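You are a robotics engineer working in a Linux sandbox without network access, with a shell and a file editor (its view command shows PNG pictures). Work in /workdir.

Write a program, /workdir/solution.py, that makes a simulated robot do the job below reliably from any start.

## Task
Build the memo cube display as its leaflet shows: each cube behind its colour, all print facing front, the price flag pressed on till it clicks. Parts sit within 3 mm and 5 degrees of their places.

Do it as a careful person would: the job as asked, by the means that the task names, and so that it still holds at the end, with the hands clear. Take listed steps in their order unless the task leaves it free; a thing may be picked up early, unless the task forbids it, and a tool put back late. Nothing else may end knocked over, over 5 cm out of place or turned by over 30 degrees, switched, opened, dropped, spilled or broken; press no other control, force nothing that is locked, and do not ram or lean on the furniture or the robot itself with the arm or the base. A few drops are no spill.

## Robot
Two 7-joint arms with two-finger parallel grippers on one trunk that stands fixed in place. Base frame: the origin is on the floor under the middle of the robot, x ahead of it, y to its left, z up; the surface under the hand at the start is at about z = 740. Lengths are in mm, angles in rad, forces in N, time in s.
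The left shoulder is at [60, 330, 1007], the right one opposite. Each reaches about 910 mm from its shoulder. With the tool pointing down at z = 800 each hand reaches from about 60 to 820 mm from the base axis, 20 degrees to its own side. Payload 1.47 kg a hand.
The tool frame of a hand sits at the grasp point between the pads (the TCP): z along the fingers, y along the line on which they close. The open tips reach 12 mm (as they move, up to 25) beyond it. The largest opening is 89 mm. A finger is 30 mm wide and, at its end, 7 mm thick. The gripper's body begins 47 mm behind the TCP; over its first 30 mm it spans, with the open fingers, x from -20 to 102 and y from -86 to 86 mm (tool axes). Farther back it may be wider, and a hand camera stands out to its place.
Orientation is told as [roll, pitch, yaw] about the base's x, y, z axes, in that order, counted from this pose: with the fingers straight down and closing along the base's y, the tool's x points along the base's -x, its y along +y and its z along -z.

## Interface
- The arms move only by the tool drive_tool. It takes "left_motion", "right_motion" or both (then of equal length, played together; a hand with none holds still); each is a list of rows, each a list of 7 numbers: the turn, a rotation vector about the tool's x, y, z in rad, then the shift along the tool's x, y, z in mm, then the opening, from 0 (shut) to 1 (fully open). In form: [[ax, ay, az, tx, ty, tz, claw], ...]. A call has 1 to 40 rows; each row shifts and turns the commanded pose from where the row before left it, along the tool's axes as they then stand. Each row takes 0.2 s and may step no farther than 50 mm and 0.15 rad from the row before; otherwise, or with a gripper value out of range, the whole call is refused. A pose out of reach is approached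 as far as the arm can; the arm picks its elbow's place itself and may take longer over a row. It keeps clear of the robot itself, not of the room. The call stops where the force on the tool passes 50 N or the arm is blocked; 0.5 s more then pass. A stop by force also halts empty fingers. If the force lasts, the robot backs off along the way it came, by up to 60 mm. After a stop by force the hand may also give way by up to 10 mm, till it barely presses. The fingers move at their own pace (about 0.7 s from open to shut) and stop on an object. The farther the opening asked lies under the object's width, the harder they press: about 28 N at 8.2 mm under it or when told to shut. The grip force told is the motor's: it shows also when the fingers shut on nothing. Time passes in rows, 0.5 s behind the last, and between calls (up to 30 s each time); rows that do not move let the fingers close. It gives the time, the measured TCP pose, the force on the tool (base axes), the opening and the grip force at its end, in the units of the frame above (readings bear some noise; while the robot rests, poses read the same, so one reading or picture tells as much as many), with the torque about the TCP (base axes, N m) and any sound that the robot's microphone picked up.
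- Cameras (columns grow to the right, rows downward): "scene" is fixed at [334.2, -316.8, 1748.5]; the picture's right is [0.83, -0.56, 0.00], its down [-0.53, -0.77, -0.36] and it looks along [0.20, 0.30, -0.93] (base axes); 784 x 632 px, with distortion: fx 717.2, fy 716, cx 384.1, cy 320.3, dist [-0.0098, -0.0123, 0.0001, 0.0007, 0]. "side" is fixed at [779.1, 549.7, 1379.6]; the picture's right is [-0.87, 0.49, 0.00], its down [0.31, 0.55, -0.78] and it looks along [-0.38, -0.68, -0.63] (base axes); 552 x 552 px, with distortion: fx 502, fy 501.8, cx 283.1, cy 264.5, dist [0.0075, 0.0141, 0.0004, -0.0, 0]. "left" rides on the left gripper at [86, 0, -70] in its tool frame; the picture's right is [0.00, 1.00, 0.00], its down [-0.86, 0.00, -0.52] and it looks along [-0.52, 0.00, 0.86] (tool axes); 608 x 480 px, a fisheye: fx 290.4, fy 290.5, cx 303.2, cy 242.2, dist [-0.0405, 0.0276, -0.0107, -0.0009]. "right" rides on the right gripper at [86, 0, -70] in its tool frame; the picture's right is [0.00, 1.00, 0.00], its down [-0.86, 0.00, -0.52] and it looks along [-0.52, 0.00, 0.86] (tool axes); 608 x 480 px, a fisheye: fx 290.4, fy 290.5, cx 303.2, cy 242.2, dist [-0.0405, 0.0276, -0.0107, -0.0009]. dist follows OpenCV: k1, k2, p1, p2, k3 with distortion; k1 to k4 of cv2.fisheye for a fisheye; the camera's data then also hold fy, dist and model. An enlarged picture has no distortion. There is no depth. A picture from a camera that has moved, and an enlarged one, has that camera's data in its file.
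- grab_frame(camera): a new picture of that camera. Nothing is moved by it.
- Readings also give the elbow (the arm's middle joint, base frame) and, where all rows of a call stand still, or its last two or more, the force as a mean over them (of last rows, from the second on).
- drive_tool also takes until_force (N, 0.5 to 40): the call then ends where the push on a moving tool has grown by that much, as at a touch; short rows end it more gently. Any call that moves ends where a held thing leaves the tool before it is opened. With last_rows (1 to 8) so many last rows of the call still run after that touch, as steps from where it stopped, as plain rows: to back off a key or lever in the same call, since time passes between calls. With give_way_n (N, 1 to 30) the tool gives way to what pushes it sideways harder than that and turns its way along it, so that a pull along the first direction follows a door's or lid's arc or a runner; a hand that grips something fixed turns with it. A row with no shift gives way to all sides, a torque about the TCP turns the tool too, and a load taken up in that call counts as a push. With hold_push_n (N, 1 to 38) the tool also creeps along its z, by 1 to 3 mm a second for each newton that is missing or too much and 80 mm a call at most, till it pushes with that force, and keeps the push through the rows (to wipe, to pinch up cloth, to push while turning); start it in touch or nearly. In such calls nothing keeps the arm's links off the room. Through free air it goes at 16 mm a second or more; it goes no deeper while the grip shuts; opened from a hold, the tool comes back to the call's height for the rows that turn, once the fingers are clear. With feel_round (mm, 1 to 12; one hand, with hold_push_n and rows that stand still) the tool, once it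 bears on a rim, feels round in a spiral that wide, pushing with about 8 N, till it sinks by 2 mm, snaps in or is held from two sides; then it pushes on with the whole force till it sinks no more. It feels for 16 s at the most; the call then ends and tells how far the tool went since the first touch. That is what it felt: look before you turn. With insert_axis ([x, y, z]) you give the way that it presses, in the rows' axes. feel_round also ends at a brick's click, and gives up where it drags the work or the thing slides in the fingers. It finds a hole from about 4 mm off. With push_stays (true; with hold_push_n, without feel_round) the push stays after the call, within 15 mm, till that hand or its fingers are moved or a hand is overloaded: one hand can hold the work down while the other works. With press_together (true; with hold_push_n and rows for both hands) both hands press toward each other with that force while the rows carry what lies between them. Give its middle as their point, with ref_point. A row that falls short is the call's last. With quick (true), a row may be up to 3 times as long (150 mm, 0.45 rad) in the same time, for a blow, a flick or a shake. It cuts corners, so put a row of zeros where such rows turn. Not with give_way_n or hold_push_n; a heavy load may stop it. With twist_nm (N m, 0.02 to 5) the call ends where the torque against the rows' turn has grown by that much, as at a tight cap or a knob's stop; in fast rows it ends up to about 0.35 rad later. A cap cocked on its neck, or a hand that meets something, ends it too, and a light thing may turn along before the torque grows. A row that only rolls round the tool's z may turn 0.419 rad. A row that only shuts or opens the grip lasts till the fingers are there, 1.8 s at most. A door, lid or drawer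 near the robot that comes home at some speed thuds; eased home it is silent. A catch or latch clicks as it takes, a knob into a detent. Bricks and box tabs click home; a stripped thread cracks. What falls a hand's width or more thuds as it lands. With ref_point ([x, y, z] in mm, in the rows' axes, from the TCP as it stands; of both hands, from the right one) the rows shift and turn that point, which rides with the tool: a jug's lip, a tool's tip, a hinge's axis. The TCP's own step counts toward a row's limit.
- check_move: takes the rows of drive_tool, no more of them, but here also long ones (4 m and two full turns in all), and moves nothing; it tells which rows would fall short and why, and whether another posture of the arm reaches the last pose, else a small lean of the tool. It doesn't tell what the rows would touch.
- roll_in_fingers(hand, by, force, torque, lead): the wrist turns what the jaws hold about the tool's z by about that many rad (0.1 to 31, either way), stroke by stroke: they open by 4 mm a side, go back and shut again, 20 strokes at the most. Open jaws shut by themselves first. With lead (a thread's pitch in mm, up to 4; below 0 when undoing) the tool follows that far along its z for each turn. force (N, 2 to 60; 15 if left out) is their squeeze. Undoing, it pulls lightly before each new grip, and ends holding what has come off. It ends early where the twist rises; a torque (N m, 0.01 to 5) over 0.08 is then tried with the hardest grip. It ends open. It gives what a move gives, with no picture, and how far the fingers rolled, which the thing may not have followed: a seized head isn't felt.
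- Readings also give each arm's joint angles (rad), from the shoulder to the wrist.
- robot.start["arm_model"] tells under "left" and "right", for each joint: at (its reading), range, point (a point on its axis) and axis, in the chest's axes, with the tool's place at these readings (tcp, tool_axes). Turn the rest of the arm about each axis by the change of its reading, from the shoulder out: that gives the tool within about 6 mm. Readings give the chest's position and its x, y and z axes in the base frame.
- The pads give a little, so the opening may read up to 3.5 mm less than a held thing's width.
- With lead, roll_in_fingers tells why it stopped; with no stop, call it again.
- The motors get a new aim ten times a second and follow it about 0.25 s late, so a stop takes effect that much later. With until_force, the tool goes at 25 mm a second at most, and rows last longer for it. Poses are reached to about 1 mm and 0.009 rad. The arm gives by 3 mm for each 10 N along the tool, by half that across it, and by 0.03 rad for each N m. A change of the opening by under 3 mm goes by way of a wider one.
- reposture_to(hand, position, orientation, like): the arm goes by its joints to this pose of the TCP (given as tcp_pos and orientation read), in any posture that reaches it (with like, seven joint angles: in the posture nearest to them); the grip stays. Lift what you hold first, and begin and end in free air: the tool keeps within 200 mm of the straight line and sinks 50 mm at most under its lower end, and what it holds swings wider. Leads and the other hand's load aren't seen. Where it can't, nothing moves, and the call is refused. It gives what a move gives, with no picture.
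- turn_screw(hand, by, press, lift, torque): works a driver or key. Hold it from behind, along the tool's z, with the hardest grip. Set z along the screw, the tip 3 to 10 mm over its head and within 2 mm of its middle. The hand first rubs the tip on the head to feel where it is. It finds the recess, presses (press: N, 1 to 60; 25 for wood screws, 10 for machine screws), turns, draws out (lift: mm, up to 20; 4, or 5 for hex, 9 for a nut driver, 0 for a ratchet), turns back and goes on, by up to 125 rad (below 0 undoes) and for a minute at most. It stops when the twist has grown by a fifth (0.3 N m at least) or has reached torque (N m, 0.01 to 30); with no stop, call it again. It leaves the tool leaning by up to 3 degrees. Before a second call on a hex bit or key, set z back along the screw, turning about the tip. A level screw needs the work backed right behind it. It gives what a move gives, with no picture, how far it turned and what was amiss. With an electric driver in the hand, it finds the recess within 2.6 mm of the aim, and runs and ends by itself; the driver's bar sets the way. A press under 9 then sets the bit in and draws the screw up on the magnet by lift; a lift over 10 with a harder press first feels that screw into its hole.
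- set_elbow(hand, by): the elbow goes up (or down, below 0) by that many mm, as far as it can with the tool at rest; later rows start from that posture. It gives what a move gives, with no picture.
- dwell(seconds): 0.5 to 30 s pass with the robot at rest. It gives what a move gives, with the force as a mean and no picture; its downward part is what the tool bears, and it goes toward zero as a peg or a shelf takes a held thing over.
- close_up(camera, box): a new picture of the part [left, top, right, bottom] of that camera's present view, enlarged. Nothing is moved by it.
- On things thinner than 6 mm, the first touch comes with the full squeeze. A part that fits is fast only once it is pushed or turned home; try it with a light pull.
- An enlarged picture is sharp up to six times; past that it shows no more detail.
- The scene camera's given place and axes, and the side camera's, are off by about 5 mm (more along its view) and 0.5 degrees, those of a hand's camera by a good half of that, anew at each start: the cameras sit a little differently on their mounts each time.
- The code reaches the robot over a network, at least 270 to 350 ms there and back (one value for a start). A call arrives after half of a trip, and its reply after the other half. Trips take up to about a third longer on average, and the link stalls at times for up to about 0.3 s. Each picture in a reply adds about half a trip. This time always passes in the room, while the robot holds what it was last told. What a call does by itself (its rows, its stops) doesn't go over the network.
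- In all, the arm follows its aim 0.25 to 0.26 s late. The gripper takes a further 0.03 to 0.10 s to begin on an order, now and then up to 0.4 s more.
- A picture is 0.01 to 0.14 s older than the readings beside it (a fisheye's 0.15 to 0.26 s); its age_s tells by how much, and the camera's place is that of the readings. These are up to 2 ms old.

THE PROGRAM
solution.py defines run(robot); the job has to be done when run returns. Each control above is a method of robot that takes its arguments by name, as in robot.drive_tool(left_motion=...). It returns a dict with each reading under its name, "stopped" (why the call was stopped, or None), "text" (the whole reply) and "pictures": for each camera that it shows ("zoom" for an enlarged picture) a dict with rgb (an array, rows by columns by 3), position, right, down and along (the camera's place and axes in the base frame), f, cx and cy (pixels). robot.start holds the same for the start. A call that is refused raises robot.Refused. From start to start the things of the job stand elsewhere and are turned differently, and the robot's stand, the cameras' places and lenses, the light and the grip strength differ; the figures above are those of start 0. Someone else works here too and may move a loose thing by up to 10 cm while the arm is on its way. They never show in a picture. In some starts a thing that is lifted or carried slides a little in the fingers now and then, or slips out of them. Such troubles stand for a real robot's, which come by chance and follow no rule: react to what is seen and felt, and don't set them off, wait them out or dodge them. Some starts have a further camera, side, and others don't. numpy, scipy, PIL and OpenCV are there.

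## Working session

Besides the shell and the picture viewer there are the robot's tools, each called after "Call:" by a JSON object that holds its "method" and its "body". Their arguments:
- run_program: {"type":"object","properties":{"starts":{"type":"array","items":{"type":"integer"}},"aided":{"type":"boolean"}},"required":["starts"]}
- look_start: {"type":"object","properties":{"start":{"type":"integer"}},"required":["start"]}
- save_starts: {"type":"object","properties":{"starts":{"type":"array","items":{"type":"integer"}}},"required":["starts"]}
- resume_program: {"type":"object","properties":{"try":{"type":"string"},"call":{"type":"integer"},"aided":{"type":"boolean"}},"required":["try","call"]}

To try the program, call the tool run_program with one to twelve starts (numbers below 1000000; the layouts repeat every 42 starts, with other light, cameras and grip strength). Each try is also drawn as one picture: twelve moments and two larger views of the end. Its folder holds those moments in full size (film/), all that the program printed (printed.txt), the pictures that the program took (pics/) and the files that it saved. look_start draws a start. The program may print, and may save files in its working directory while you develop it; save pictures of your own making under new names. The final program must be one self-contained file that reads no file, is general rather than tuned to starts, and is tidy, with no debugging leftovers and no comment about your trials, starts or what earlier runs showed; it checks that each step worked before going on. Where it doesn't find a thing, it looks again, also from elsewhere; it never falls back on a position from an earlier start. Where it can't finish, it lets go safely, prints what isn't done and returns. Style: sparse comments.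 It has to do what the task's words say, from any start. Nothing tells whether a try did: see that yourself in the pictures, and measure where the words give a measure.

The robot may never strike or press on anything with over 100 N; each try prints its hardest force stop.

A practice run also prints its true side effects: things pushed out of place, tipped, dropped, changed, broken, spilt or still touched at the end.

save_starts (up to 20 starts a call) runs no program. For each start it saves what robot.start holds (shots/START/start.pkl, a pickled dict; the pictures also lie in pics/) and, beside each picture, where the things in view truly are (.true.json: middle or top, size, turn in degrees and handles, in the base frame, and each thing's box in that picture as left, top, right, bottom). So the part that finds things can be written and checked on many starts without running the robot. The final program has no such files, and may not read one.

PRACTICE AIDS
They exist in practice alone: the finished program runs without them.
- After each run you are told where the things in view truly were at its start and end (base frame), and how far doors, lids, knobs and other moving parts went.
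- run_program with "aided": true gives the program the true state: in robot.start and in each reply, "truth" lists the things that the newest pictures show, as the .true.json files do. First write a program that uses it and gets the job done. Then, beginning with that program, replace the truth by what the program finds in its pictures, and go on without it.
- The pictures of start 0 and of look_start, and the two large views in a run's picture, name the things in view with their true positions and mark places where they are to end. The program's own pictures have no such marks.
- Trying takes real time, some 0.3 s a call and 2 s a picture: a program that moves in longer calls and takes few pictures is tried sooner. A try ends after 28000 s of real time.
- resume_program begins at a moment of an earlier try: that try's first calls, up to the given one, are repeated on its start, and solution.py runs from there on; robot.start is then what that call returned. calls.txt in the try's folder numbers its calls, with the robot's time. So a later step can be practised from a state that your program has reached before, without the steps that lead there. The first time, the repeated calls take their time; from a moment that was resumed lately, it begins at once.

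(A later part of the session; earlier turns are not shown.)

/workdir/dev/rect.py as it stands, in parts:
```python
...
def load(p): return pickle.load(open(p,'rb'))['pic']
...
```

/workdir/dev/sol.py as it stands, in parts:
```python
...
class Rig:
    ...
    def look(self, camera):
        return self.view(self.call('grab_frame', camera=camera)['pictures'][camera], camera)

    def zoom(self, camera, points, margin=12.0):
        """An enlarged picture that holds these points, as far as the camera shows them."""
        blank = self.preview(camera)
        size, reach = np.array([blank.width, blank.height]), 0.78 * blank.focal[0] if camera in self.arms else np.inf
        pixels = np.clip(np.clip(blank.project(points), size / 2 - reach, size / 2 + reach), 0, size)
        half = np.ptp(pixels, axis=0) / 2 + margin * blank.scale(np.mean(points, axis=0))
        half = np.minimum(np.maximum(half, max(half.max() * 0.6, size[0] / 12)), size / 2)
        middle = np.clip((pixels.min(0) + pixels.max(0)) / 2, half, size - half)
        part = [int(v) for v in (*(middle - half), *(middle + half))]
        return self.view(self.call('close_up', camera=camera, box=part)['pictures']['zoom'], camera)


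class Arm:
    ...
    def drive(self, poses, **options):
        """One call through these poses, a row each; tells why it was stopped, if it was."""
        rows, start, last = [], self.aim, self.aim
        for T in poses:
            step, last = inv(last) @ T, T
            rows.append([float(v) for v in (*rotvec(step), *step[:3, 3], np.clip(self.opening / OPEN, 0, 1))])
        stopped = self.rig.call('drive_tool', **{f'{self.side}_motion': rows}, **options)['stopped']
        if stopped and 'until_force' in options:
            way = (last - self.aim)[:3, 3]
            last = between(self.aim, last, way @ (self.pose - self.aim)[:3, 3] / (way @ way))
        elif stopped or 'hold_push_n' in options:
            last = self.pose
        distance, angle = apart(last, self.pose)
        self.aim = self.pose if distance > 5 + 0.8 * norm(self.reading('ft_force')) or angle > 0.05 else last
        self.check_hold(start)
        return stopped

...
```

View /workdir/runs/038_start208/film.png

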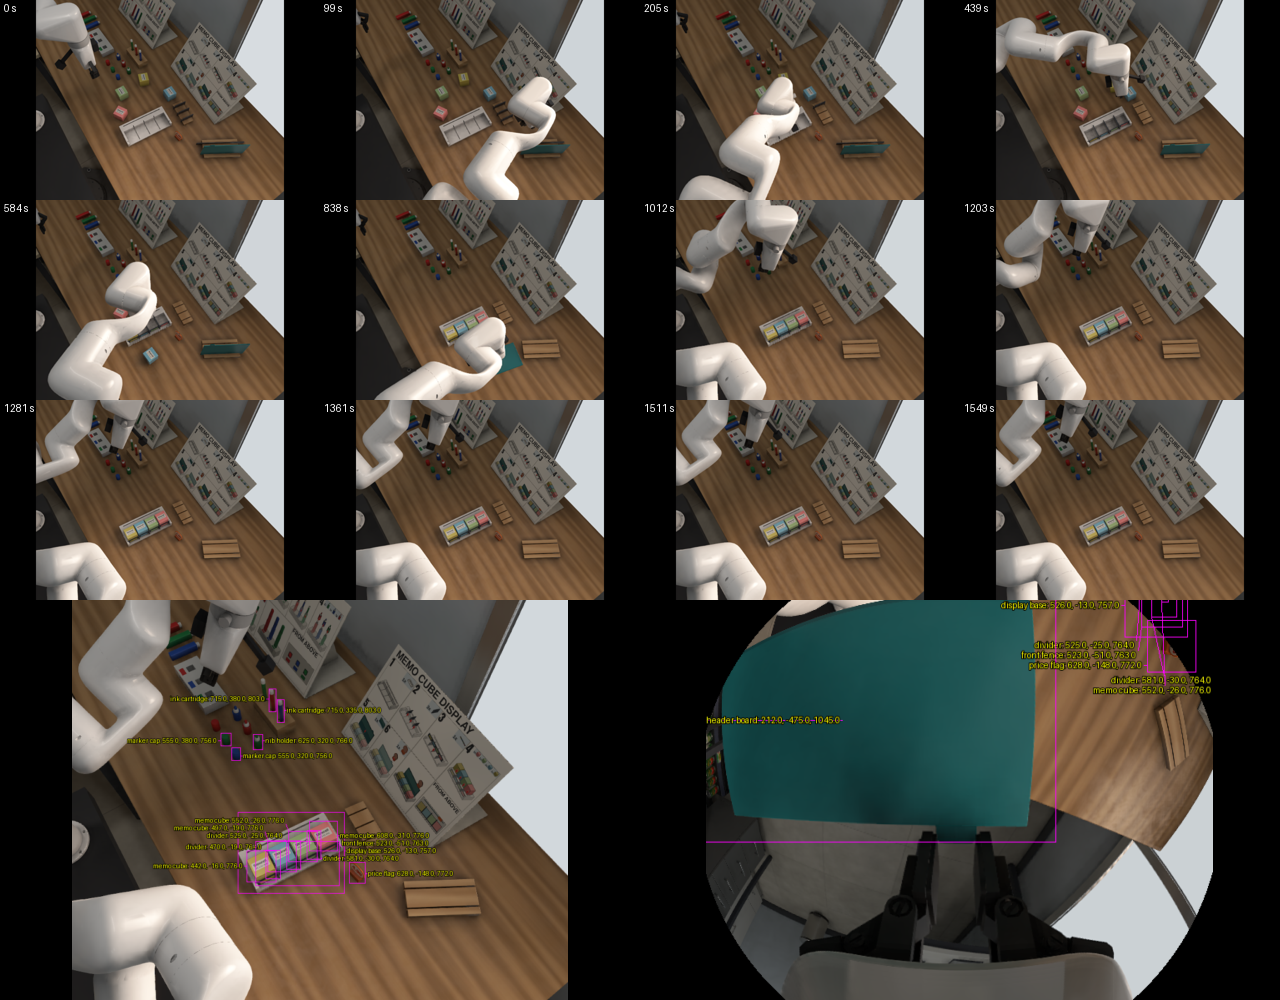

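```bash
cd /workdir; ls runs/038_start208 runs/038_start208/film; ls runs/038_start208/pics | tail -30 | tr '\n' ' '; grep -n "reposture\|stop" runs/038_start208/calls.txt | head -40; grep -vE "^\[[0-9]+\] +(settle|survey|peck|neighbour|flips|facing|audit|sound|click|base |label|options)" runs/037_start194/log.txt | grep -B22 -A12 "did not get to" | cut -c1-220
```

```text
runs/038_start208:
calls.txt
film
film.png
pics
printed.txt
solution.py

runs/038_start208/film:
00_0s.png
01_99s.png
02_205s.png
03_439s.png
04_584s.png
05_838s.png
06_1012s.png
07_1203s.png
08_1281s.png
09_1361s.png
10_1511s.png
11_1549s.png
910_left.json 910_left.png 915_left.json 915_left.png 920_left.json 920_left.png 928_scene.json 928_scene.png 933_scene.json 933_scene.png 950_left.json 950_left.png 955_left.json 955_left.png 960_left.json 960_left.png 965_left.json 965_left.png 970_left.json 970_left.png 975_left.json 975_left.png 980_left.json 980_left.png 985_left.json 985_left.png 990_left.json 990_left.png 997_scene.json 997_scene.png [1422]   at r [ 581.  -74. 1008.] 0.24 [ 0.47  0.44 -0.03  1.33  0.03  1.45  0.21]
[1423] hunt header err [0.4, 0.6, -0.8] 0 tilt 90 89.0
[1424]   at r [ 470.  -56. 1008.] -2.92 [ 0.37 -0.01  0.23  1.95 -0.02  1.13 -2.91]
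[1426]   at r [ 492.    1. 1008.] -1.32 [ 0.49  0.25  0.22  1.61 -0.13  1.31 -1.27]
[1428]   at r [ 554.  -25. 1008.] 0.27 [0.54 0.43 0.01 1.33 0.01 1.45 0.23]
[1429] hunted 0.9 err [0.2, 0.2, 0.2] -0 tilt 90 90.0
[1431]   at r [452.  34. 911.] 2.4 [ 0.89  0.27 -0.16  1.87  0.05  1.01  2.35]
[1432] check 0.98 [ 0.37  0.1  -0.07] [ 0.01  0.03 -0.12]
[1439] check 0.99 [-0.15  0.21 -0.26] [ 0.01  0.01 -0.06]
[1440] grip 20.1 27.5 [-0.1 -0.1  0. ] [-0.03 -0.06  1.7 ] [-0.2  -0.07 -0.15]
[1442]   at r [ 450. -120. 1060.] 0.47 [ 0.72 -0.13 -0.21  1.92 -0.03  1.36  0.52]
[1443] through right [ 0.92  0.04 -0.69  2.37  1.76  1.43 -0.85] [ 117.8 -308.1 1299.7]
[1444] through right [ 0.86  0.04 -0.63  2.37  1.76  1.44  0.72] [ 118.3 -311.8 1299.5]
[1445]   elbow -251 [-0.57 -0.56 -0.07  2.23 -0.04  1.48 -2.57]
[1446]   at l [ 523.  151. 1105.] 0.34 [-0.26  0.5   0.9   1.13 -0.23  1.94  0.57]
[1448]   at l [ 523.   21. 1105.] 0.62 [ 0.32  0.85  0.82  0.45 -0.42  2.18  0.76]
[1449] shown 0.61 [ 0.29 -3.49 -6.78] [ 0.11 -0.1   0.28] err [0.5, 0.2, -7.0] 0 tilt 3
[1450]   at l [ 519.   26. 1098.] 0.73 [ 0.15  0.78  0.94  0.7  -0.41  2.07  0.81]
[1451] check 0.94 [0.54 3.31 0.  ] [-0.   -0.01 -0.04]
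[1455] check 0.42 [2.36 0.27 0.05] [-0.    0.04 -0.03]
[1456]   elbow -79 [0.43 0.54 0.15 1.16 0.08 1.71 0.57]
[1457] travel short left [ 300.  520. 1080.] ((487.2108340240376), (1.7405859437975244)) -2.6 [0.35 0.32 0.16 1.44 0.03 1.62 0.3 ] stopped in row 4 (right hand): the held thing left the tool; the commanded pose is now th
[1457] TROUBLE the left hand did not get to [ 300.  520. 1080.]
[1459] LOST header [ 451.   -2. 1040.] 8.2 
[1460]   at l [ 300.  520. 1080.] -2.61 [ 0.23 -0.77 -0.59  2.22 -0.4   1.59 -2.16]
[1461]   at r [ 300. -520. 1080.] 2.64 [-2.07 -1.07  0.75  2.18  0.67  1.82  2.89]
[1461] ==== header 3738
[1462]   elbow -241 [-1.86 -0.92  0.71  2.21  0.55  1.7   3.04]
[1464]   at r [ 429.  -84. 1008.] -2.52 [ 0.14 -0.17  0.44  2.1   0.03  1.13 -2.47]
[1466]   at r [ 523.  -17. 1008.] -0.71 [ 0.28  0.36  0.41  1.47 -0.19  1.4  -0.62]
[1468]   at r [ 578. -120. 1008.] 0.76 [0.24 0.34 0.16 1.48 0.   1.38 0.75]
[1469] hunt header err [-0.3, -0.0, -1.1] 0 tilt 72 72.0
[1470]   at r [ 300. -520. 1080.] -2.61 [ 0.15 -0.72 -0.55  2.23 -0.35  1.56 -2.22]
[1471]   elbow -151 [-0.18 -0.64 -0.34  2.24 -0.2   1.51 -2.38]
[1472]   at l [418.  55. 966.] -2.42 [ 0.4  -0.11  0.27  2.18 -0.03  1.01 -2.46]
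```

```bash
cd /workdir/runs/038_start208 && awk '$2>835 && $2<1075' calls.txt | awk '{printf "%s:%s:%s ", $1,$2,$4}' | sed 's/drive_tool/D/g; s/close_up/Z/g; s/grab_frame/G/g'; echo; grep -c reposture calls.txt; grep -n "set_elbow\|reposture" calls.txt | awk '$2>850' | head -20; python3 - <<'E'
import json,glob,numpy as np
for f in sorted(glob.glob('pics/*.json'),key=lambda f:int(f.split('/')[1].split('_')[0])):
    n=int(f.split('/')[1].split('_')[0])
    if 440<n<640:
        d=json.load(open(f)); print(f, np.round(d['position']), np.round(d['along'],2), np.round(d['right'],2), [k for k in d if k not in('position','along','right','down','f','cx','cy','fy','dist','model')])
E
```

```text
438:837.8:D 439:838.1:Z 440:841.7:D 441:842.1:Z 442:846.5:D 443:846.8:Z 444:847.8:G 445:853.2:D 446:853.5:Z 447:857.5:D 448:858.8:D 449:859.8:D 450:860.8:D 451:861.9:D 452:865.1:D 453:866.2:D 454:866.5:Z 455:867.9:D 456:870.0:D 457:875.2:D 458:878.7:D 459:882.1:D 460:883.5:set_elbow 461:887.8:D 462:888.1:Z 463:891.0:D 464:891.3:Z 465:893.1:D 466:893.5:Z 467:896.1:D 468:897.1:D 469:898.2:D 470:899.4:D 471:900.4:D 472:901.7:D 473:902.8:D 474:903.8:D 475:904.9:D 476:905.9:D 477:906.9:D 478:908.0:D 479:909.0:D 480:910.1:D 481:911.1:D 482:912.1:D 483:912.5:G 484:913.8:D 485:915.0:D 486:916.0:D 487:917.1:D 488:918.1:D 489:919.2:D 490:920.2:D 491:921.2:D 492:928.7:D 493:929.7:D 494:930.7:D 495:931.8:D 496:932.8:D 497:933.9:D 498:934.9:D 499:936.0:D 500:937.0:D 501:937.4:G 502:938.6:D 503:939.6:D 504:940.7:D 505:941.7:D 506:942.0:G 507:943.2:D 508:944.3:D 509:945.3:D 510:946.3:D 511:946.7:G 512:950.9:D 513:952.0:D 514:953.0:D 515:954.1:D 516:955.1:D 517:956.1:D 518:956.5:G 519:957.8:D 520:958.8:D 521:959.9:D 522:960.9:D 523:961.2:G 524:962.6:D 525:963.7:D 526:964.7:D 527:965.8:D 528:966.8:D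 529:967.9:D 530:968.9:D 531:970.0:D 532:971.0:D 533:972.1:D 534:973.1:D 535:974.1:D 536:975.2:D 537:976.3:D 538:977.3:D 539:978.4:D 540:978.7:G 541:979.9:D 542:981.0:D 543:982.0:D 544:983.0:D 545:983.4:G 546:984.6:D 547:985.7:D 548:986.7:D 549:987.7:D 550:988.1:G 551:992.2:D 552:993.2:D 553:994.3:D 554:995.3:D 555:995.7:G 556:996.9:D 557:997.9:D 558:998.9:D 559:1000.0:D 560:1000.3:G 561:1001.5:D 562:1002.6:D 563:1003.6:D 564:1004.7:D 565:1005.0:G 566:1009.1:D 567:1010.1:D 568:1011.1:D 569:1012.1:D 570:1012.5:G 571:1013.7:D 572:1014.7:D 573:1015.8:D 574:1016.8:D 575:1017.1:G 576:1018.4:D 577:1019.4:D 578:1020.5:D 579:1021.5:D 580:1021.9:G 581:1026.2:D 582:1027.2:D 583:1028.3:D 584:1029.3:D 585:1030.3:D 586:1031.4:D 587:1031.7:G 588:1033.1:D 589:1034.1:D 590:1035.2:D 591:1036.3:D 592:1036.6:G 593:1038.0:D 594:1039.0:D 595:1040.0:D 596:1041.0:D 597:1042.1:D 598:1043.2:D 599:1044.2:D 600:1045.2:D 601:1046.3:D 602:1047.3:D 603:1048.4:D 604:1049.4:D 605:1050.5:D 606:1051.5:D 607:1052.6:D 608:1053.6:D 609:1053.9:G 610:1055.1:D 611:1056.2:D 612:1057.2:D 613:1058.3:D 614:1058.6:G 615:1059.8:D 616:1060.8:D 617:1061.9:D 618:1062.9:D 619:1063.2:G 620:1067.5:D 621:1068.6:D 622:1069.8:D 623:1070.8:D 624:1071.1:G 625:1072.3:D 626:1073.4:D 627:1074.4:D 
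0
460:460 883.5 s set_elbow
778:778 1245.0 s set_elbow
960:960 1446.2 s set_elbow
984:984 1473.7 s set_elbow
pics/451_zoom.json [520. -23. 946.] [ 0.52 -0.05 -0.85] [ 0.1  1.  -0. ] ['age_s']
pics/455_right.json [ 778. -263. 1072.] [-0.44  0.28 -0.85] [-0.53 -0.85 -0.  ] ['age_s']
pics/456_zoom.json [ 778. -263. 1072.] [-0.44  0.28 -0.85] [-0.53 -0.85 -0.  ] ['age_s']
pics/458_right.json [ 741. -502. 1076.] [-0.44  0.28 -0.86] [-0.53 -0.85 -0.  ] ['age_s']
pics/459_zoom.json [ 741. -502. 1076.] [-0.44  0.28 -0.86] [-0.53 -0.85 -0.  ] ['age_s']
pics/460_scene.json [ 327. -401. 1824.] [ 0.26  0.39 -0.88] [ 0.83 -0.56  0.  ] ['age_s']
pics/462_zoom.json [ 820. -348. 1026.] [-0.36  0.15 -0.92] [-0.53 -0.85  0.07] ['age_s']
pics/467_zoom.json [ 818. -352.  940.] [-0.36  0.14 -0.92] [-0.52 -0.85  0.08] ['age_s']
pics/475_right.json [ 425. -245. 1072.] [ 0.58 -0.04 -0.81] [0.07 1.   0.  ] ['age_s']
pics/477_right.json [ 592.  -88. 1071.] [ 0.   -0.58 -0.81] [ 1.    0.01 -0.  ] ['age_s']
pics/479_right.json [ 740. -279. 1070.] [-0.58  0.07 -0.81] [-0.13 -0.99 -0.  ] ['age_s']
pics/482_zoom.json [ 431. -231. 1010.] [ 0.58 -0.01 -0.81] [ 0.02  1.   -0.  ] ['age_s']
pics/484_zoom.json [ 560. -100. 1012.] [ 0.03 -0.58 -0.81] [1.   0.05 0.  ] ['age_s']
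pics/486_zoom.json [ 700. -243. 1012.] [-0.58  0.04 -0.81] [-0.07 -1.    0.  ] ['age_s']
pics/487_scene.json [ 327. -401. 1824.] [ 0.26  0.39 -0.88] [ 0.83 -0.56  0.  ] ['age_s']
pics/489_zoom.json [ 502. -236.  921.] [ 0.14  0.51 -0.85] [-0.97  0.26 -0.  ] ['age_s']
pics/497_zoom.json [ 499. -233.  834.] [ 0.13  0.51 -0.85] [-0.97  0.25 -0.  ] ['age_s']
pics/505_zoom.json [ 625.  152. 1146.] [-0.75  0.   -0.66] [-0.01 -1.    0.  ] ['age_s']
pics/507_zoom.json [ 625.   24. 1148.] [-0.75  0.   -0.66] [-0.01 -1.    0.  ] ['age_s']
pics/510_zoom.json [ 619.   31. 1150.] [-0.74 -0.01 -0.67] [-0.01 -1.    0.02] ['age_s']
pics/527_scene.json [ 327. -401. 1824.] [ 0.26  0.39 -0.88] [ 0.83 -0.56  0.  ] ['age_s']
pics/545_left.json [ 620.   39. 1124.] [-0.73  0.21 -0.65] [-0.27 -0.96 -0.02] ['age_s']
pics/550_left.json [ 621.   42. 1124.] [-0.73  0.23 -0.65] [-0.28 -0.96 -0.02] ['age_s']
pics/555_left.json [ 624.   52. 1123.] [-0.74  0.21 -0.64] [-0.25 -0.97 -0.02] ['age_s']
pics/562_scene.json [ 327. -401. 1824.] [ 0.26  0.39 -0.88] [ 0.83 -0.56  0.  ] ['age_s']
pics/567_scene.json [ 327. -401. 1824.] [ 0.26  0.39 -0.88] [ 0.83 -0.56  0.  ] ['age_s']
pics/584_left.json [ 615.   59. 1131.] [-0.7   0.36 -0.62] [-0.44 -0.9  -0.03] ['age_s']
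pics/589_left.json [ 614.   59. 1131.] [-0.7   0.37 -0.62] [-0.45 -0.89 -0.02] ['age_s']
pics/594_left.json [ 618.   66. 1131.] [-0.71  0.35 -0.62] [-0.43 -0.9  -0.02] ['age_s']
pics/599_left.json [ 615.   64. 1130.] [-0.7   0.37 -0.61] [-0.46 -0.89 -0.02] ['age_s']
pics/604_left.json [ 614.   61. 1130.] [-0.69  0.39 -0.61] [-0.48 -0.88 -0.02] ['age_s']
pics/609_left.json [ 615.   66. 1130.] [-0.69  0.38 -0.61] [-0.46 -0.89 -0.02] ['age_s']
pics/615_left.json [ 613.   63. 1130.] [-0.68  0.41 -0.6 ] [-0.51 -0.86 -0.02] ['age_s']
pics/620_left.json [ 614.   65. 1129.] [-0.68  0.42 -0.6 ] [-0.51 -0.86 -0.02] ['age_s']
pics/625_left.json [ 617.   71. 1130.] [-0.69  0.4  -0.6 ] [-0.49 -0.87 -0.01] ['age_s']
pics/632_scene.json [ 327. -401. 1824.] [ 0.26  0.39 -0.88] [ 0.83 -0.56  0.  ] ['age_s']
pics/637_scene.json [ 327. -401. 1824.] [ 0.26  0.39 -0.88] [ 0.83 -0.56  0.  ] ['age_s']
```

```bash
cd /workdir && python3 - <<'E'
import pickle,numpy as np,glob
f=sorted(glob.glob('shots/*/start.pkl'))[0]
s=pickle.load(open(f,'rb'))
m=s['arm_model']['left']
for k,v in m.items(): print(k,np.round(v,2).tolist())
E
python3 - <<'E'
from PIL import Image
ims=[Image.open(f'/workdir/runs/038_start208/film/{n}.png') for n in ('06_1012s','11_1549s')]
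print(ims[0].size)
W=sum(i.width for i in ims); o=Image.new('RGB',(W,ims[0].height)); x=0
for i in ims: o.paste(i,(x,0)); x+=i.width
o.resize((1200,int(o.height*1200/W))).save('/workdir/out/a.png')
E
```

```text
at [0.7, -0.19, -0.22, 2.05, -0.04, 1.28, -2.65]
range [[-3.05, 3.05], [-2.02, 2.06], [-3.05, 3.05], [-0.05, 3.16], [-3.05, 3.05], [-1.66, 3.11], [-3.05, 3.05]]
point [[60.0, 330.0, 0.0], [60.0, 330.0, 0.0], [17.9, 365.8, 287.7], [63.7, 342.1, 297.4], [373.5, 178.5, 272.9], [373.5, 178.5, 272.9], [440.3, 142.4, 175.9]]
axis [[0.0, 0.0, -1.0], [0.65, 0.76, 0.0], [0.14, -0.12, -0.98], [0.46, 0.88, -0.04], [-0.84, 0.46, 0.29], [0.48, 0.88, 0.0], [0.0, 0.0, 1.0]]
(640, 400)Traceback (most recent call last):
  File "<stdin>", line 5, in <module>
    return _wrapfunc(a, 'round', decimals=decimals, out=out)
    return _wrapit(obj, method, *args, **kwds)
    result = getattr(arr, method)(*args, **kwds)
numpy._core._exceptions._UFuncOutputCastingError: Cannot cast ufunc 'multiply' output from dtype('float64') to dtype('bool') with casting rule 'same_kind'
```

```bash
cd /workdir && cat > solution.py <<'E'
import numpy as np
def show(tag, r):
    print('##', tag)
    for l in r['text'].splitlines():
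        if not l.startswith(('chest', 'truth')) and not any(k in l for k in ('torque', 'elbow:')) : print('  ', l[:330])
def run(robot):
    show('start', robot.start)
    w = robot.start['left_width'] / 89
    rows = [[0, 0, 0, 0, 0, -10, w]] * 5
    show('check', robot.check_move(left_motion=rows))
    show('up', robot.drive_tool(left_motion=rows))
    show('up2', robot.drive_tool(left_motion=rows))
E
```

```text
(no output)
```

Call:
{"method": "resume_program", "body": {"try": "038_start208", "call": 473}}

```text
start 208: the program ran to its end; ended at 906 s after 3 calls; force stops 0; side effects: cube header is still touched; picture: runs/039_start208/film.png
truly, at the start (base frame, mm): display base middle [526.0, -13.0, 757.0], turned -6.0 degrees; divider middle [730.0, -15.0, 762.0], turned -98.0 degrees; divider middle [725.0, -54.0, 762.0], turned -98.0 degrees; divider middle [719.0, -94.0, 762.0], turned -98.0 degrees; front fence middle [774.0, -285.0, 758.0], turned 148.0 degrees; header board middle [750.0, -324.0, 808.0], turned 148.0 degrees; memo cube middle [661.0, 221.0, 765.0], turned -111.0 degrees; memo cube middle [728.0, 68.0, 765.0], turned -93.0 degrees; memo cube middle [519.0, 210.0, 765.0], turned 88.0 degrees; memo cube middle [456.0, 110.0, 765.0], turned -61.0 degrees; price flag middle [628.0, -148.0, 772.0], turned -83.0 degrees; marker cap middle [555.0, 320.0, 756.0], turned -90.0 degrees; marker cap middle [555.0, 380.0, 756.0], turned -90.0 degrees; nib holder middle [625.0, 320.0, 766.0], turned -90.0 degrees; nib holder middle [625.0, 380.0, 766.0], turned -90.0 degrees; marker cap middle [555.0, 440.0, 756.0], turned -90.0 degrees
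truly, at the end (base frame, mm): display base middle [526.0, -13.0, 757.0], turned -6.0 degrees; divider middle [581.0, -30.0, 764.0], turned -5.0 degrees; divider middle [470.0, -19.0, 764.0], turned -6.0 degrees; divider middle [525.0, -25.0, 764.0], turned -6.0 degrees; front fence middle [523.0, -51.0, 763.0], turned -6.0 degrees; header board middle [517.0, 23.0, 971.0], turned 180.0 degrees; memo cube middle [442.0, -16.0, 776.0], turned -6.0 degrees; memo cube middle [497.0, -19.0, 776.0], turned -6.0 degrees; memo cube middle [552.0, -26.0, 776.0], turned -6.0 degrees; memo cube middle [608.0, -31.0, 776.0], turned -6.0 degrees; price flag middle [628.0, -148.0, 772.0], turned -83.0 degrees; divider holder middle [725.0, -53.0, 748.0], turned -98.0 degrees; marker cap middle [555.0, 320.0, 756.0], turned -90.0 degrees
## start
   time_s: 902.8
   left_tcp_pos: [525.6, 24.9, 1072.3]
   left_orientation: [0.014, -0.3, 3.122]
   left_ft_force: [0.6, -1.2, -0.3]
   left_width: 12.8
   left_grasp_force: 0.1
   left_joint angles: [0.515, 1.115, 0.239, -0.068, -0.04, 2.344, 0.607]
   left hand out of reach, approached as far as the arm can: row 1 (row 1: joint 4 at its end (1 is at the shoulder); short by 32.0 mm and 0.105 rad)
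   right_tcp_pos: [451.5, 0.5, 1042.1]
   right_orientation: [-1.587, -1.569, -3.133]
   right_ft_force: [-0.2, -0.1, -0.3]
   right_width: 19.9
   right_grasp_force: 28.1
   right_joint angles: [0.361, 0.028, -0.119, 2.37, 1.758, 1.407, 0.726]
   left joints allow a turn about the tool's z of: [3.665, -2.443]
## check
   left hand would fall short: row 3, 4, 5 (row 3: the arm is stretched; short by 7.0 mm and 0.0 rad; no clear posture reaches the last pose from here; it does with the tool turned by [-0.017, -0.524, 0.0] rad about the base axes)
## up
   time_s: 904.5
   left_tcp_pos: [532.4, 26.0, 1096.9]
   left_orientation: [0.014, -0.3, 3.122]
   left_ft_force: [-0.4, -0.4, 0.0]
   left_width: 12.8
   left_grasp_force: 0.1
   left_joint angles: [0.438, 0.855, 0.258, 0.37, -0.014, 2.171, 0.609]
   left hand out of reach, approached as far as the arm can: row 3 (row 3: the arm is stretched; short by 6.0 mm and 0.0 rad)
   right_tcp_pos: [451.7, 0.5, 1042.0]
   right_orientation: [-1.546, -1.569, 3.11]
   right_ft_force: [0.8, 0.3, 0.7]
   right_width: 19.9
   right_grasp_force: 27.8
   right_joint angles: [0.361, 0.028, -0.119, 2.37, 1.758, 1.405, 0.726]
   left joints allow a turn about the tool's z of: [3.665, -2.443]
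## up2
   time_s: 905.5
   left_tcp_pos: [532.4, 26.0, 1097.9]
   left_orientation: [0.016, -0.298, 3.122]
   left_ft_force: [0.4, -0.1, -0.4]
   left_width: 12.8
   left_grasp_force: 0.2
   left_joint angles: [0.436, 0.85, 0.26, 0.379, -0.014, 2.168, 0.609]
   left hand out of reach, approached as far as the arm can: row 1 (row 1: the arm is stretched; short by 10.0 mm and 0.0 rad)
   right_tcp_pos: [451.6, 0.5, 1042.1]
   right_orientation: [-1.585, -1.569, -3.135]
   right_ft_force: [0.6, -0.1, 0.1]
   right_width: 19.9
   right_grasp_force: 28.3
   right_joint angles: [0.361, 0.028, -0.119, 2.37, 1.758, 1.407, 0.726]
   left joints allow a turn about the tool's z of: [3.665, -2.443]
```

```bash
cd /workdir && cat > solution.py <<'E'
import numpy as np
def show(tag, r):
    print('##', tag, r['stopped'])
    for l in r['text'].splitlines():
        if not l.startswith(('chest', 'truth', 'right')) and not any(k in l for k in ('torque', 'elbow:', 'force', 'width', 'allow')) : print('  ', l[:330])
def run(robot):
    s = robot.start
    w = s['left_width'] / 89
    j = list(s['left_joint angles']); j[3] = 1.0
    try:
        show('rep', robot.reposture_to(hand='left', position=list(s['left_tcp_pos']), orientation=list(s['left_orientation']), like=j))
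    except robot.Refused as e:
        print('refused', e)
    show('in', robot.drive_tool(left_motion=[[0, 0, 0, -10, -10, -5, w]] * 6))
E
head -30 runs/038_start198/printed.txt; python3 - <<'E'
import re
for r in ('198','200','206'):
    L=[l.split() for l in open(f'/workdir/runs/038_start{r}/calls.txt')]
    print(r,' '.join(f"{l[0]}{ {'drive_tool':'D','close_up':'z','grab_frame':'g','set_elbow':'e'}.get(l[3],'R')}{'' if l[3]!='drive_tool' else round(float(l[1])-float(p[1]))}" for p,l in zip(L,L[1:]) if l[0].isdigit() and p[0].isdigit() and 140<int(l[0])<235))
E
```

```text
the right hand met something
the fence rests on a wall
198 141D5 142e 143D4 144z 145z 146z 147D2 148D1 149D1 150D1 151D1 152D1 153D2 154D1 155D2 156D1 157D2 158D1 159D2 160z 161z 162e 163D4 164D6 165g 166z 167D2 168g 169z 170g 171D3 172z 173D4 174D1 175D2 176D6 177g 178z 179e 180D5 181g 182z 183D2 184g 185z 186g 187D8 188z 189D4 190D1 191D1 192D3 193z 194D2 195D2 196D3 197e 198D7 199z 200z 201z 202D3 203D1 204D1 205D1 206D2 207D1 208D1 209D1 210D2 211D2 212D2 213D1 214D3 215z 216z 217z 218D2 219z 220z 221z 222D3 223D1 224D1 225D2 226D2 227D1 228D2 229D1 230D3 231D2 232D2 233D2 234D2
200 141z 142D2 143D2 144D4 145e 146D5 147z 148z 149z 150D2 151D1 152D1 153D1 154D2 155D2 156D2 157D3 158D2 159D2 160D1 161D2 162z 163z 164D5 165D2 166g 167z 168D2 169g 170z 171g 172D2 173z 174D4 175D1 176D2 177D5 178g 179z 180D4 181g 182z 183D2 184g 185z 186g 187D7 188z 189D4 190D1 191D2 192z 193D2 194D2 195D4 196e 197D6 198z 199z 200z 201D3 202D1 203D1 204D1 205D2 206D2 207D2 208D3 209z 210z 211z 212D2 213D2 214D6 215D4 216D1 217z 218z 219D5 220e 221D7 222g 223z 224D3 225g 226z 227g 228D3 229z 230D3 231D1 232D1 233D1 234D3
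206 141z 142D2 143D2 144D7 145D7 146z 147z 148z 149D2 150D1 151D1 152D1 153D2 154D2 155D2 156D2 157D2 158D2 159D1 160D2 161z 162z 163D8 164D9 165D2 166g 167z 168e 169D2 170g 171z 172g 173e 174D7 175z 176D4 177D1 178D2 179D4 180g 181z 182e 183D8 184g 185z 186D2 187g 188z 189g 190e 191D3 192z 193D4 194D1 195D1 196D3 197z 198D2 199D2 200D9 201D4 202z 203z 204z 205D3 206D1 207D1 208D1 209D1 210D2 211D2 212D1 213D3 214z 215z 216z 217D2 218D2 219D7 220D4 221D1 222z 223z 224D8 225e 226D7 227g 228z 229D3 230g 231z 232g 233D5 234g
```

Call:
{"method": "resume_program", "body": {"try": "038_start208", "call": 473}}

```text
start 208: the program ran to its end; ended at 907 s after 2 calls; force stops 0; side effects: cube header is still touched; picture: runs/040_start208/film.png
truly, at the start (base frame, mm): display base middle [526.0, -13.0, 757.0], turned -6.0 degrees; divider middle [730.0, -15.0, 762.0], turned -98.0 degrees; divider middle [725.0, -54.0, 762.0], turned -98.0 degrees; divider middle [719.0, -94.0, 762.0], turned -98.0 degrees; front fence middle [774.0, -285.0, 758.0], turned 148.0 degrees; header board middle [750.0, -324.0, 808.0], turned 148.0 degrees; memo cube middle [661.0, 221.0, 765.0], turned -111.0 degrees; memo cube middle [728.0, 68.0, 765.0], turned -93.0 degrees; memo cube middle [519.0, 210.0, 765.0], turned 88.0 degrees; memo cube middle [456.0, 110.0, 765.0], turned -61.0 degrees; price flag middle [628.0, -148.0, 772.0], turned -83.0 degrees; marker cap middle [555.0, 320.0, 756.0], turned -90.0 degrees; marker cap middle [555.0, 380.0, 756.0], turned -90.0 degrees; nib holder middle [625.0, 320.0, 766.0], turned -90.0 degrees; nib holder middle [625.0, 380.0, 766.0], turned -90.0 degrees; marker cap middle [555.0, 440.0, 756.0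], turned -90.0 degrees
truly, at the end (base frame, mm): display base middle [526.0, -13.0, 757.0], turned -6.0 degrees; divider middle [581.0, -30.0, 764.0], turned -5.0 degrees; divider middle [470.0, -19.0, 764.0], turned -6.0 degrees; divider middle [525.0, -25.0, 764.0], turned -6.0 degrees; front fence middle [523.0, -51.0, 763.0], turned -6.0 degrees; header board middle [517.0, 23.0, 971.0], turned 180.0 degrees; memo cube middle [442.0, -16.0, 776.0], turned -6.0 degrees; memo cube middle [497.0, -19.0, 776.0], turned -6.0 degrees; memo cube middle [552.0, -26.0, 776.0], turned -6.0 degrees; memo cube middle [608.0, -31.0, 776.0], turned -6.0 degrees; price flag middle [628.0, -148.0, 772.0], turned -83.0 degrees; divider holder middle [725.0, -53.0, 748.0], turned -98.0 degrees; marker cap middle [555.0, 320.0, 756.0], turned -90.0 degrees; nib holder middle [625.0, 320.0, 766.0], turned -90.0 degrees
## rep None
   time_s: 904.8
   left_tcp_pos: [525.6, 25.0, 1072.5]
   left_orientation: [0.012, -0.304, 3.122]
   left_joint angles: [0.19, 0.682, 0.651, 0.85, -0.19, 1.936, 0.702]
## in None
   time_s: 906.9
   left_tcp_pos: [478.4, 88.3, 1118.5]
   left_orientation: [0.018, -0.3, 3.121]
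   left_joint angles: [-0.049, 0.36, 0.681, 1.197, -0.042, 1.901, 0.599]
```

```bash
cd /workdir && grep -l "met something" runs/0{25,26,27,28,29,30,31,32,33,34,35,36,37}_*/printed.txt 2>/dev/null | tr '\n' ' '; python3 - <<'E'
import glob,json,numpy as np
from PIL import Image, ImageDraw
rows=[]
for r,call in (('198',172),('200',173),('206',175)):
    L=[l.split() for l in open(f'/workdir/runs/038_start{r}/calls.txt') if l[0].isdigit()]
    pc=[int(l[0]) for l in L if l[3] in('close_up','grab_frame')]
    fs=sorted(glob.glob(f'/workdir/runs/038_start{r}/pics/*.png'),key=lambda f:int(f.split('/')[-1].split('_')[0]))
    fs=[f for f in fs if int(f.split('/')[-1].split('_')[0])>0]
    print(r,len(pc),len(fs))
    m=dict(zip(pc,fs)); i=pc.index(call)
    sel=[pc[k] for k in (i-5,i-3,i,i+1,i+2,i+8)]
    for c in sel:
        d=json.load(open(m[c][:-3]+'json')); print('  ',c,m[c].split('/')[-1],np.round(d['position']),np.round(d['along'],2))
    print('  first pics', [(c,m[c].split('/')[-1]) for c in pc if 25<c<50][:30].__len__())
    rows.append([(c,m[c]) for c in sel])
o=Image.new('RGB',(6*230,3*200))
for y,row in enumerate(rows):
    for x,(c,f) in enumerate(row):
        im=Image.open(f).convert('RGB'); im.thumbnail((230,200)); ImageDraw.Draw(im).text((2,2),str(c),fill='yellow'); o.paste(im,(x*230,y*200))
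o.save('/workdir/out/a.png')
E
```

```text
runs/025_start116/printed.txt runs/027_start130/printed.txt runs/028_start158/printed.txt runs/029_start170/printed.txt runs/030_start174/printed.txt runs/031_start193/printed.txt runs/031_start196/printed.txt runs/034_start193/printed.txt runs/035_start190/printed.txt runs/035_start192/printed.txt runs/035_start193/printed.txt runs/035_start194/printed.txt runs/036_start149/printed.txt runs/036_start150/printed.txt runs/036_start151/printed.txt runs/036_start152/printed.txt runs/036_start153/printed.txt runs/036_start155/printed.txt runs/036_start156/printed.txt runs/036_start157/printed.txt runs/036_start194/printed.txt runs/037_start149/printed.txt runs/037_start156/printed.txt 198 153 153
   165 198_right.png [ 727. -202. 1011.] [-0.48  0.2  -0.86]
   168 201_right.png [ 663. -358. 1016.] [-0.48  0.2  -0.86]
   172 205_zoom.png [ 508. -289.  962.] [-0.12  0.09 -0.99]
   177 210_scene.png [ 273.   30. 1726.] [ 0.28 -0.02 -0.96]
   178 211_zoom.png [ 273.   30. 1726.] [ 0.28 -0.02 -0.96]
   188 221_zoom.png [ 363. -219.  897.] [ 0.75 -0.32 -0.58]
  first pics 19
200 146 146
   166 198_right.png [ 635. -171. 1015.] [-0.52 -0.01 -0.86]
   169 202_right.png [ 633. -341. 1015.] [-0.52 -0.   -0.86]
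   173 206_zoom.png [ 531. -333.  953.] [-0.33  0.05 -0.94]
   178 211_scene.png [ 374. -214. 1758.] [ 0.1   0.26 -0.96]
   179 212_zoom.png [ 374. -214. 1758.] [ 0.1   0.26 -0.96]
   188 221_zoom.png [ 363. -323.  918.] [ 0.68  0.   -0.74]
  first pics 19
206 163 163
   166 196_right.png [ 403. -516. 1017.] [ 0.45  0.25 -0.86]
   170 200_right.png [ 324. -371. 1015.] [ 0.46  0.25 -0.85]
   175 205_zoom.png [ 510. -455.  960.] [-0.23 -0.07 -0.97]
   180 211_scene.png [ 423. -311. 1775.] [ 0.17  0.23 -0.96]
   181 212_zoom.png [ 423. -311. 1775.] [ 0.17  0.23 -0.96]
   192 223_zoom.png [ 593. -390.  966.] [ 0.14  0.06 -0.99]
  first pics 19
```

View /workdir/out/a.png

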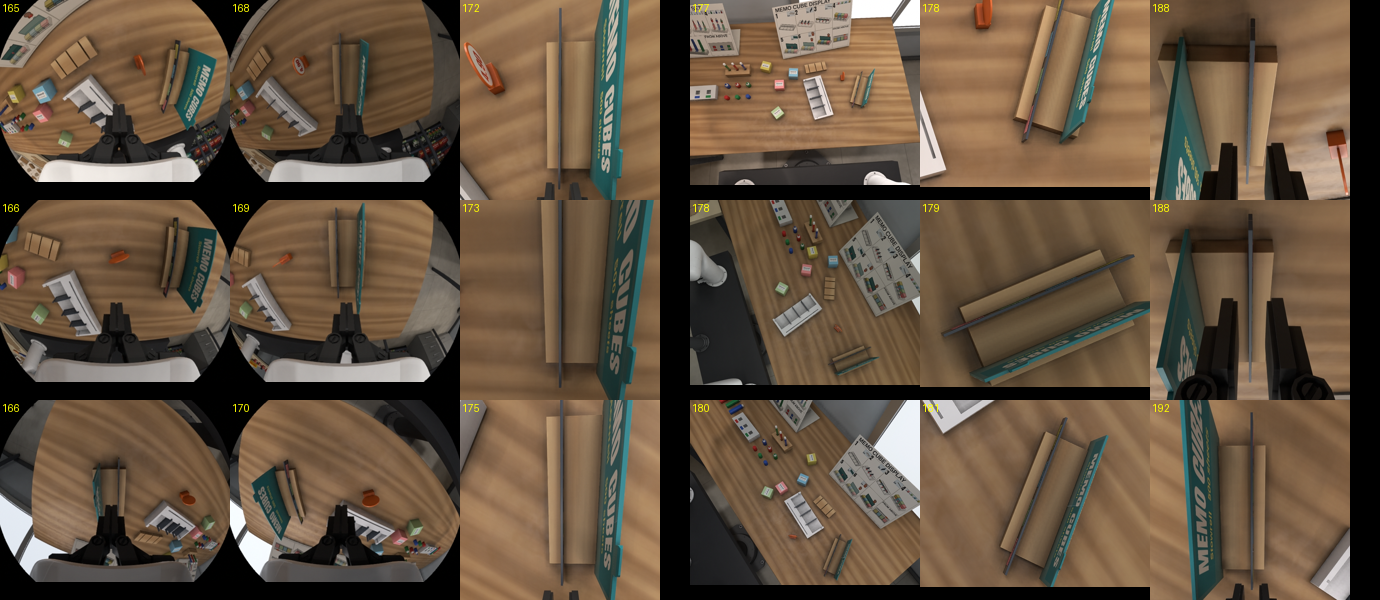

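```bash
cd /workdir && for f in $(grep -l "met something" runs/0{26,27,28,29,30,32,33,34,35,36,37}_*/log.txt 2>/dev/null); do awk -v f=$f '/====/{s=$3} /neighbour header|survey scene header/{h=$0} /options/{o=$0} /check/{c=$0} /met something/{ if (s=="fence") {print f; print "  " h; print "  " substr(o,1,120); print "  " c; print "  " $0}}' $f; done; echo; grep -h "neighbour header" runs/0{26,27,28,35,36,37}_*/log.txt | grep err | awk '{y=$(NF-2); y=(y<0?-y:y); if (y>90) a++; else b++} END{print "reversed",a,"right",b}'; sed -n '/def fit(/,/^def /p' src/20_view.py | head -5
```

```text
runs/028_start158/log.txt
  [158]   neighbour header 0.85 err [0.3, 0.4, 0.7] 0 tilt 2
  [159] options [((178.4), 'r', [114.0, 0.0, 37.0], (3.0)), ((191.4), 'r', [111.0, 0.0, 37.0], (3.0)), ((201.9), 'r', [116
  [161] check 0.98 [ 0.7  -0.62  0.01] [-0.    0.    0.07]
  [166] TROUBLE the right hand met something
runs/028_start158/log.txt
  [178]   neighbour header 0.78 err [-0.1, 0.3, 1.3] 0 tilt 4
  [179] options [((177.9), 'r', [114.0, 0.0, 37.0], (3.0)), ((210.3), 'r', [111.0, 0.0, 37.0], (3.0)), ((211.0), 'r', [114
  [181] check 0.97 [ 0.06 -0.59  0.01] [-0.    0.    0.07]
  [182] TROUBLE the right hand met something
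runs/029_start170/log.txt
  [161]   neighbour header 0.82 err [-0.0, -0.2, 1.0] 0 tilt 2
  [162] options [((7.0), 'r', [109.0, 0.0, 36.0], (3.0)), ((8.0), 'r', [111.0, 0.0, 35.0], (3.0)), ((8.1), 'r', [111.0, 0.
  [164] check 0.9 [ 0.56 -0.3  -0.04] [-0.01 -0.02 -0.04]
  [170] TROUBLE the right hand met something
runs/035_start193/log.txt
  [214]   neighbour header 0.82 err [-0.6, -0.6, 0.5] -0 tilt 2
  [295] options [((2.8), 'l', [28.0, -24.0, 12.0], 24), ((3.1), 'l', [28.0, -24.0, 12.0], 24), ((3.8), 'r', [28.0, -24.0, 
  [297] check 0.93 [-0.19 -0.11 -0.19] [-0.01  0.02  0.03]
  [301] TROUBLE the left hand met something
runs/035_start194/log.txt
  [494]   neighbour header 0.81 err [0.5, -0.8, 0.4] -0 tilt 2
  [495] options [((85.3), 'r', [114.0, 0.0, 37.0], (3.0)), ((88.2), 'r', [111.0, 0.0, 37.0], (3.0)), ((98.6), 'r', [116.0,
  [497] check 0.99 [0.12 0.58 0.03] [-0.    0.    0.03]
  [498] TROUBLE the right hand met something
runs/035_start194/log.txt
  [510]   neighbour header 0.79 err [0.4, -0.1, 0.5] -0 tilt 4
  [511] options [((198.7), 'r', [111.0, 0.0, 37.0], (3.0)), ((199.2), 'r', [116.0, 0.0, 37.0], (3.0)), ((200.4), 'r', [114
  [513] check 0.93 [0.06 0.27 0.01] [-0.  -0.   0.1]
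  [519] TROUBLE the right hand met something
runs/035_start194/log.txt
  [533]   neighbour header 0.77 err [-0.2, -0.1, 0.7] -0 tilt 4
  [534] options [((185.8), 'r', [114.0, 0.0, 37.0], (3.0)), ((186.9), 'r', [114.0, -0.0, 37.0], (3.0)), ((192.0), 'r', [11
  [536] check 0.94 [ 0.03 -0.03  0.02] [ 0.   -0.    0.02]
  [537] TROUBLE the right hand met something
runs/036_start152/log.txt
  [153]   neighbour header 0.74 err [0.2, -1.0, 0.2] -0 tilt 2
  [154] options [((172.3), 'r', [114.0, 0.0, 37.0], (3.0)), ((197.2), 'r', [121.0, 0.0, 35.0], (3.0)), ((203.5), 'r', [121
  [156] check 0.94 [0.4  0.34 0.03] [-0.    0.   -0.01]
  [157] TROUBLE the right hand met something
runs/037_start149/log.txt
  [38] survey scene header 0.43 0.47 err [56.9, -11.4, 0.5] -180 tilt 2
  [166] options [((1.6), 'r', [-28.0, 0.0, 39.0], (3.0)), ((1.8), 'r', [28.0, 0.0, 39.0], (3.0)), ((4.0), 'r', [-28.0, 0.0
  [168] check 0.88 [ 1.19  0.33 -0.02] [-0.    0.02  0.14]
  [169] TROUBLE the right hand met something
runs/037_start149/log.txt
  [176] survey scene header 0.42 0.47 err [53.3, -11.7, 0.5] 0 tilt 3
  [185] options [((2.0), 'r', [28.0, 0.0, 39.0], (3.0)), ((3.6), 'r', [-28.0, 0.0, 39.0], (3.0)), ((7.1), 'r', [109.0, 0.0
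  [187] check 0.79 [ 0.83 -0.05 -0.01] [-0.    0.01  0.09]
  [188] TROUBLE the right hand met something

reversed 8 right 91
def fit(shape, T, views, slack, others=(), frame=None, reach=2.0, cameras=()):
    """Fits the shape's edges; slack is the spread allowed to each number of a nudge in `frame`.

    The mounts of the named cameras are fitted along. Returns the pose and the share of its edges that were found.
    """
```

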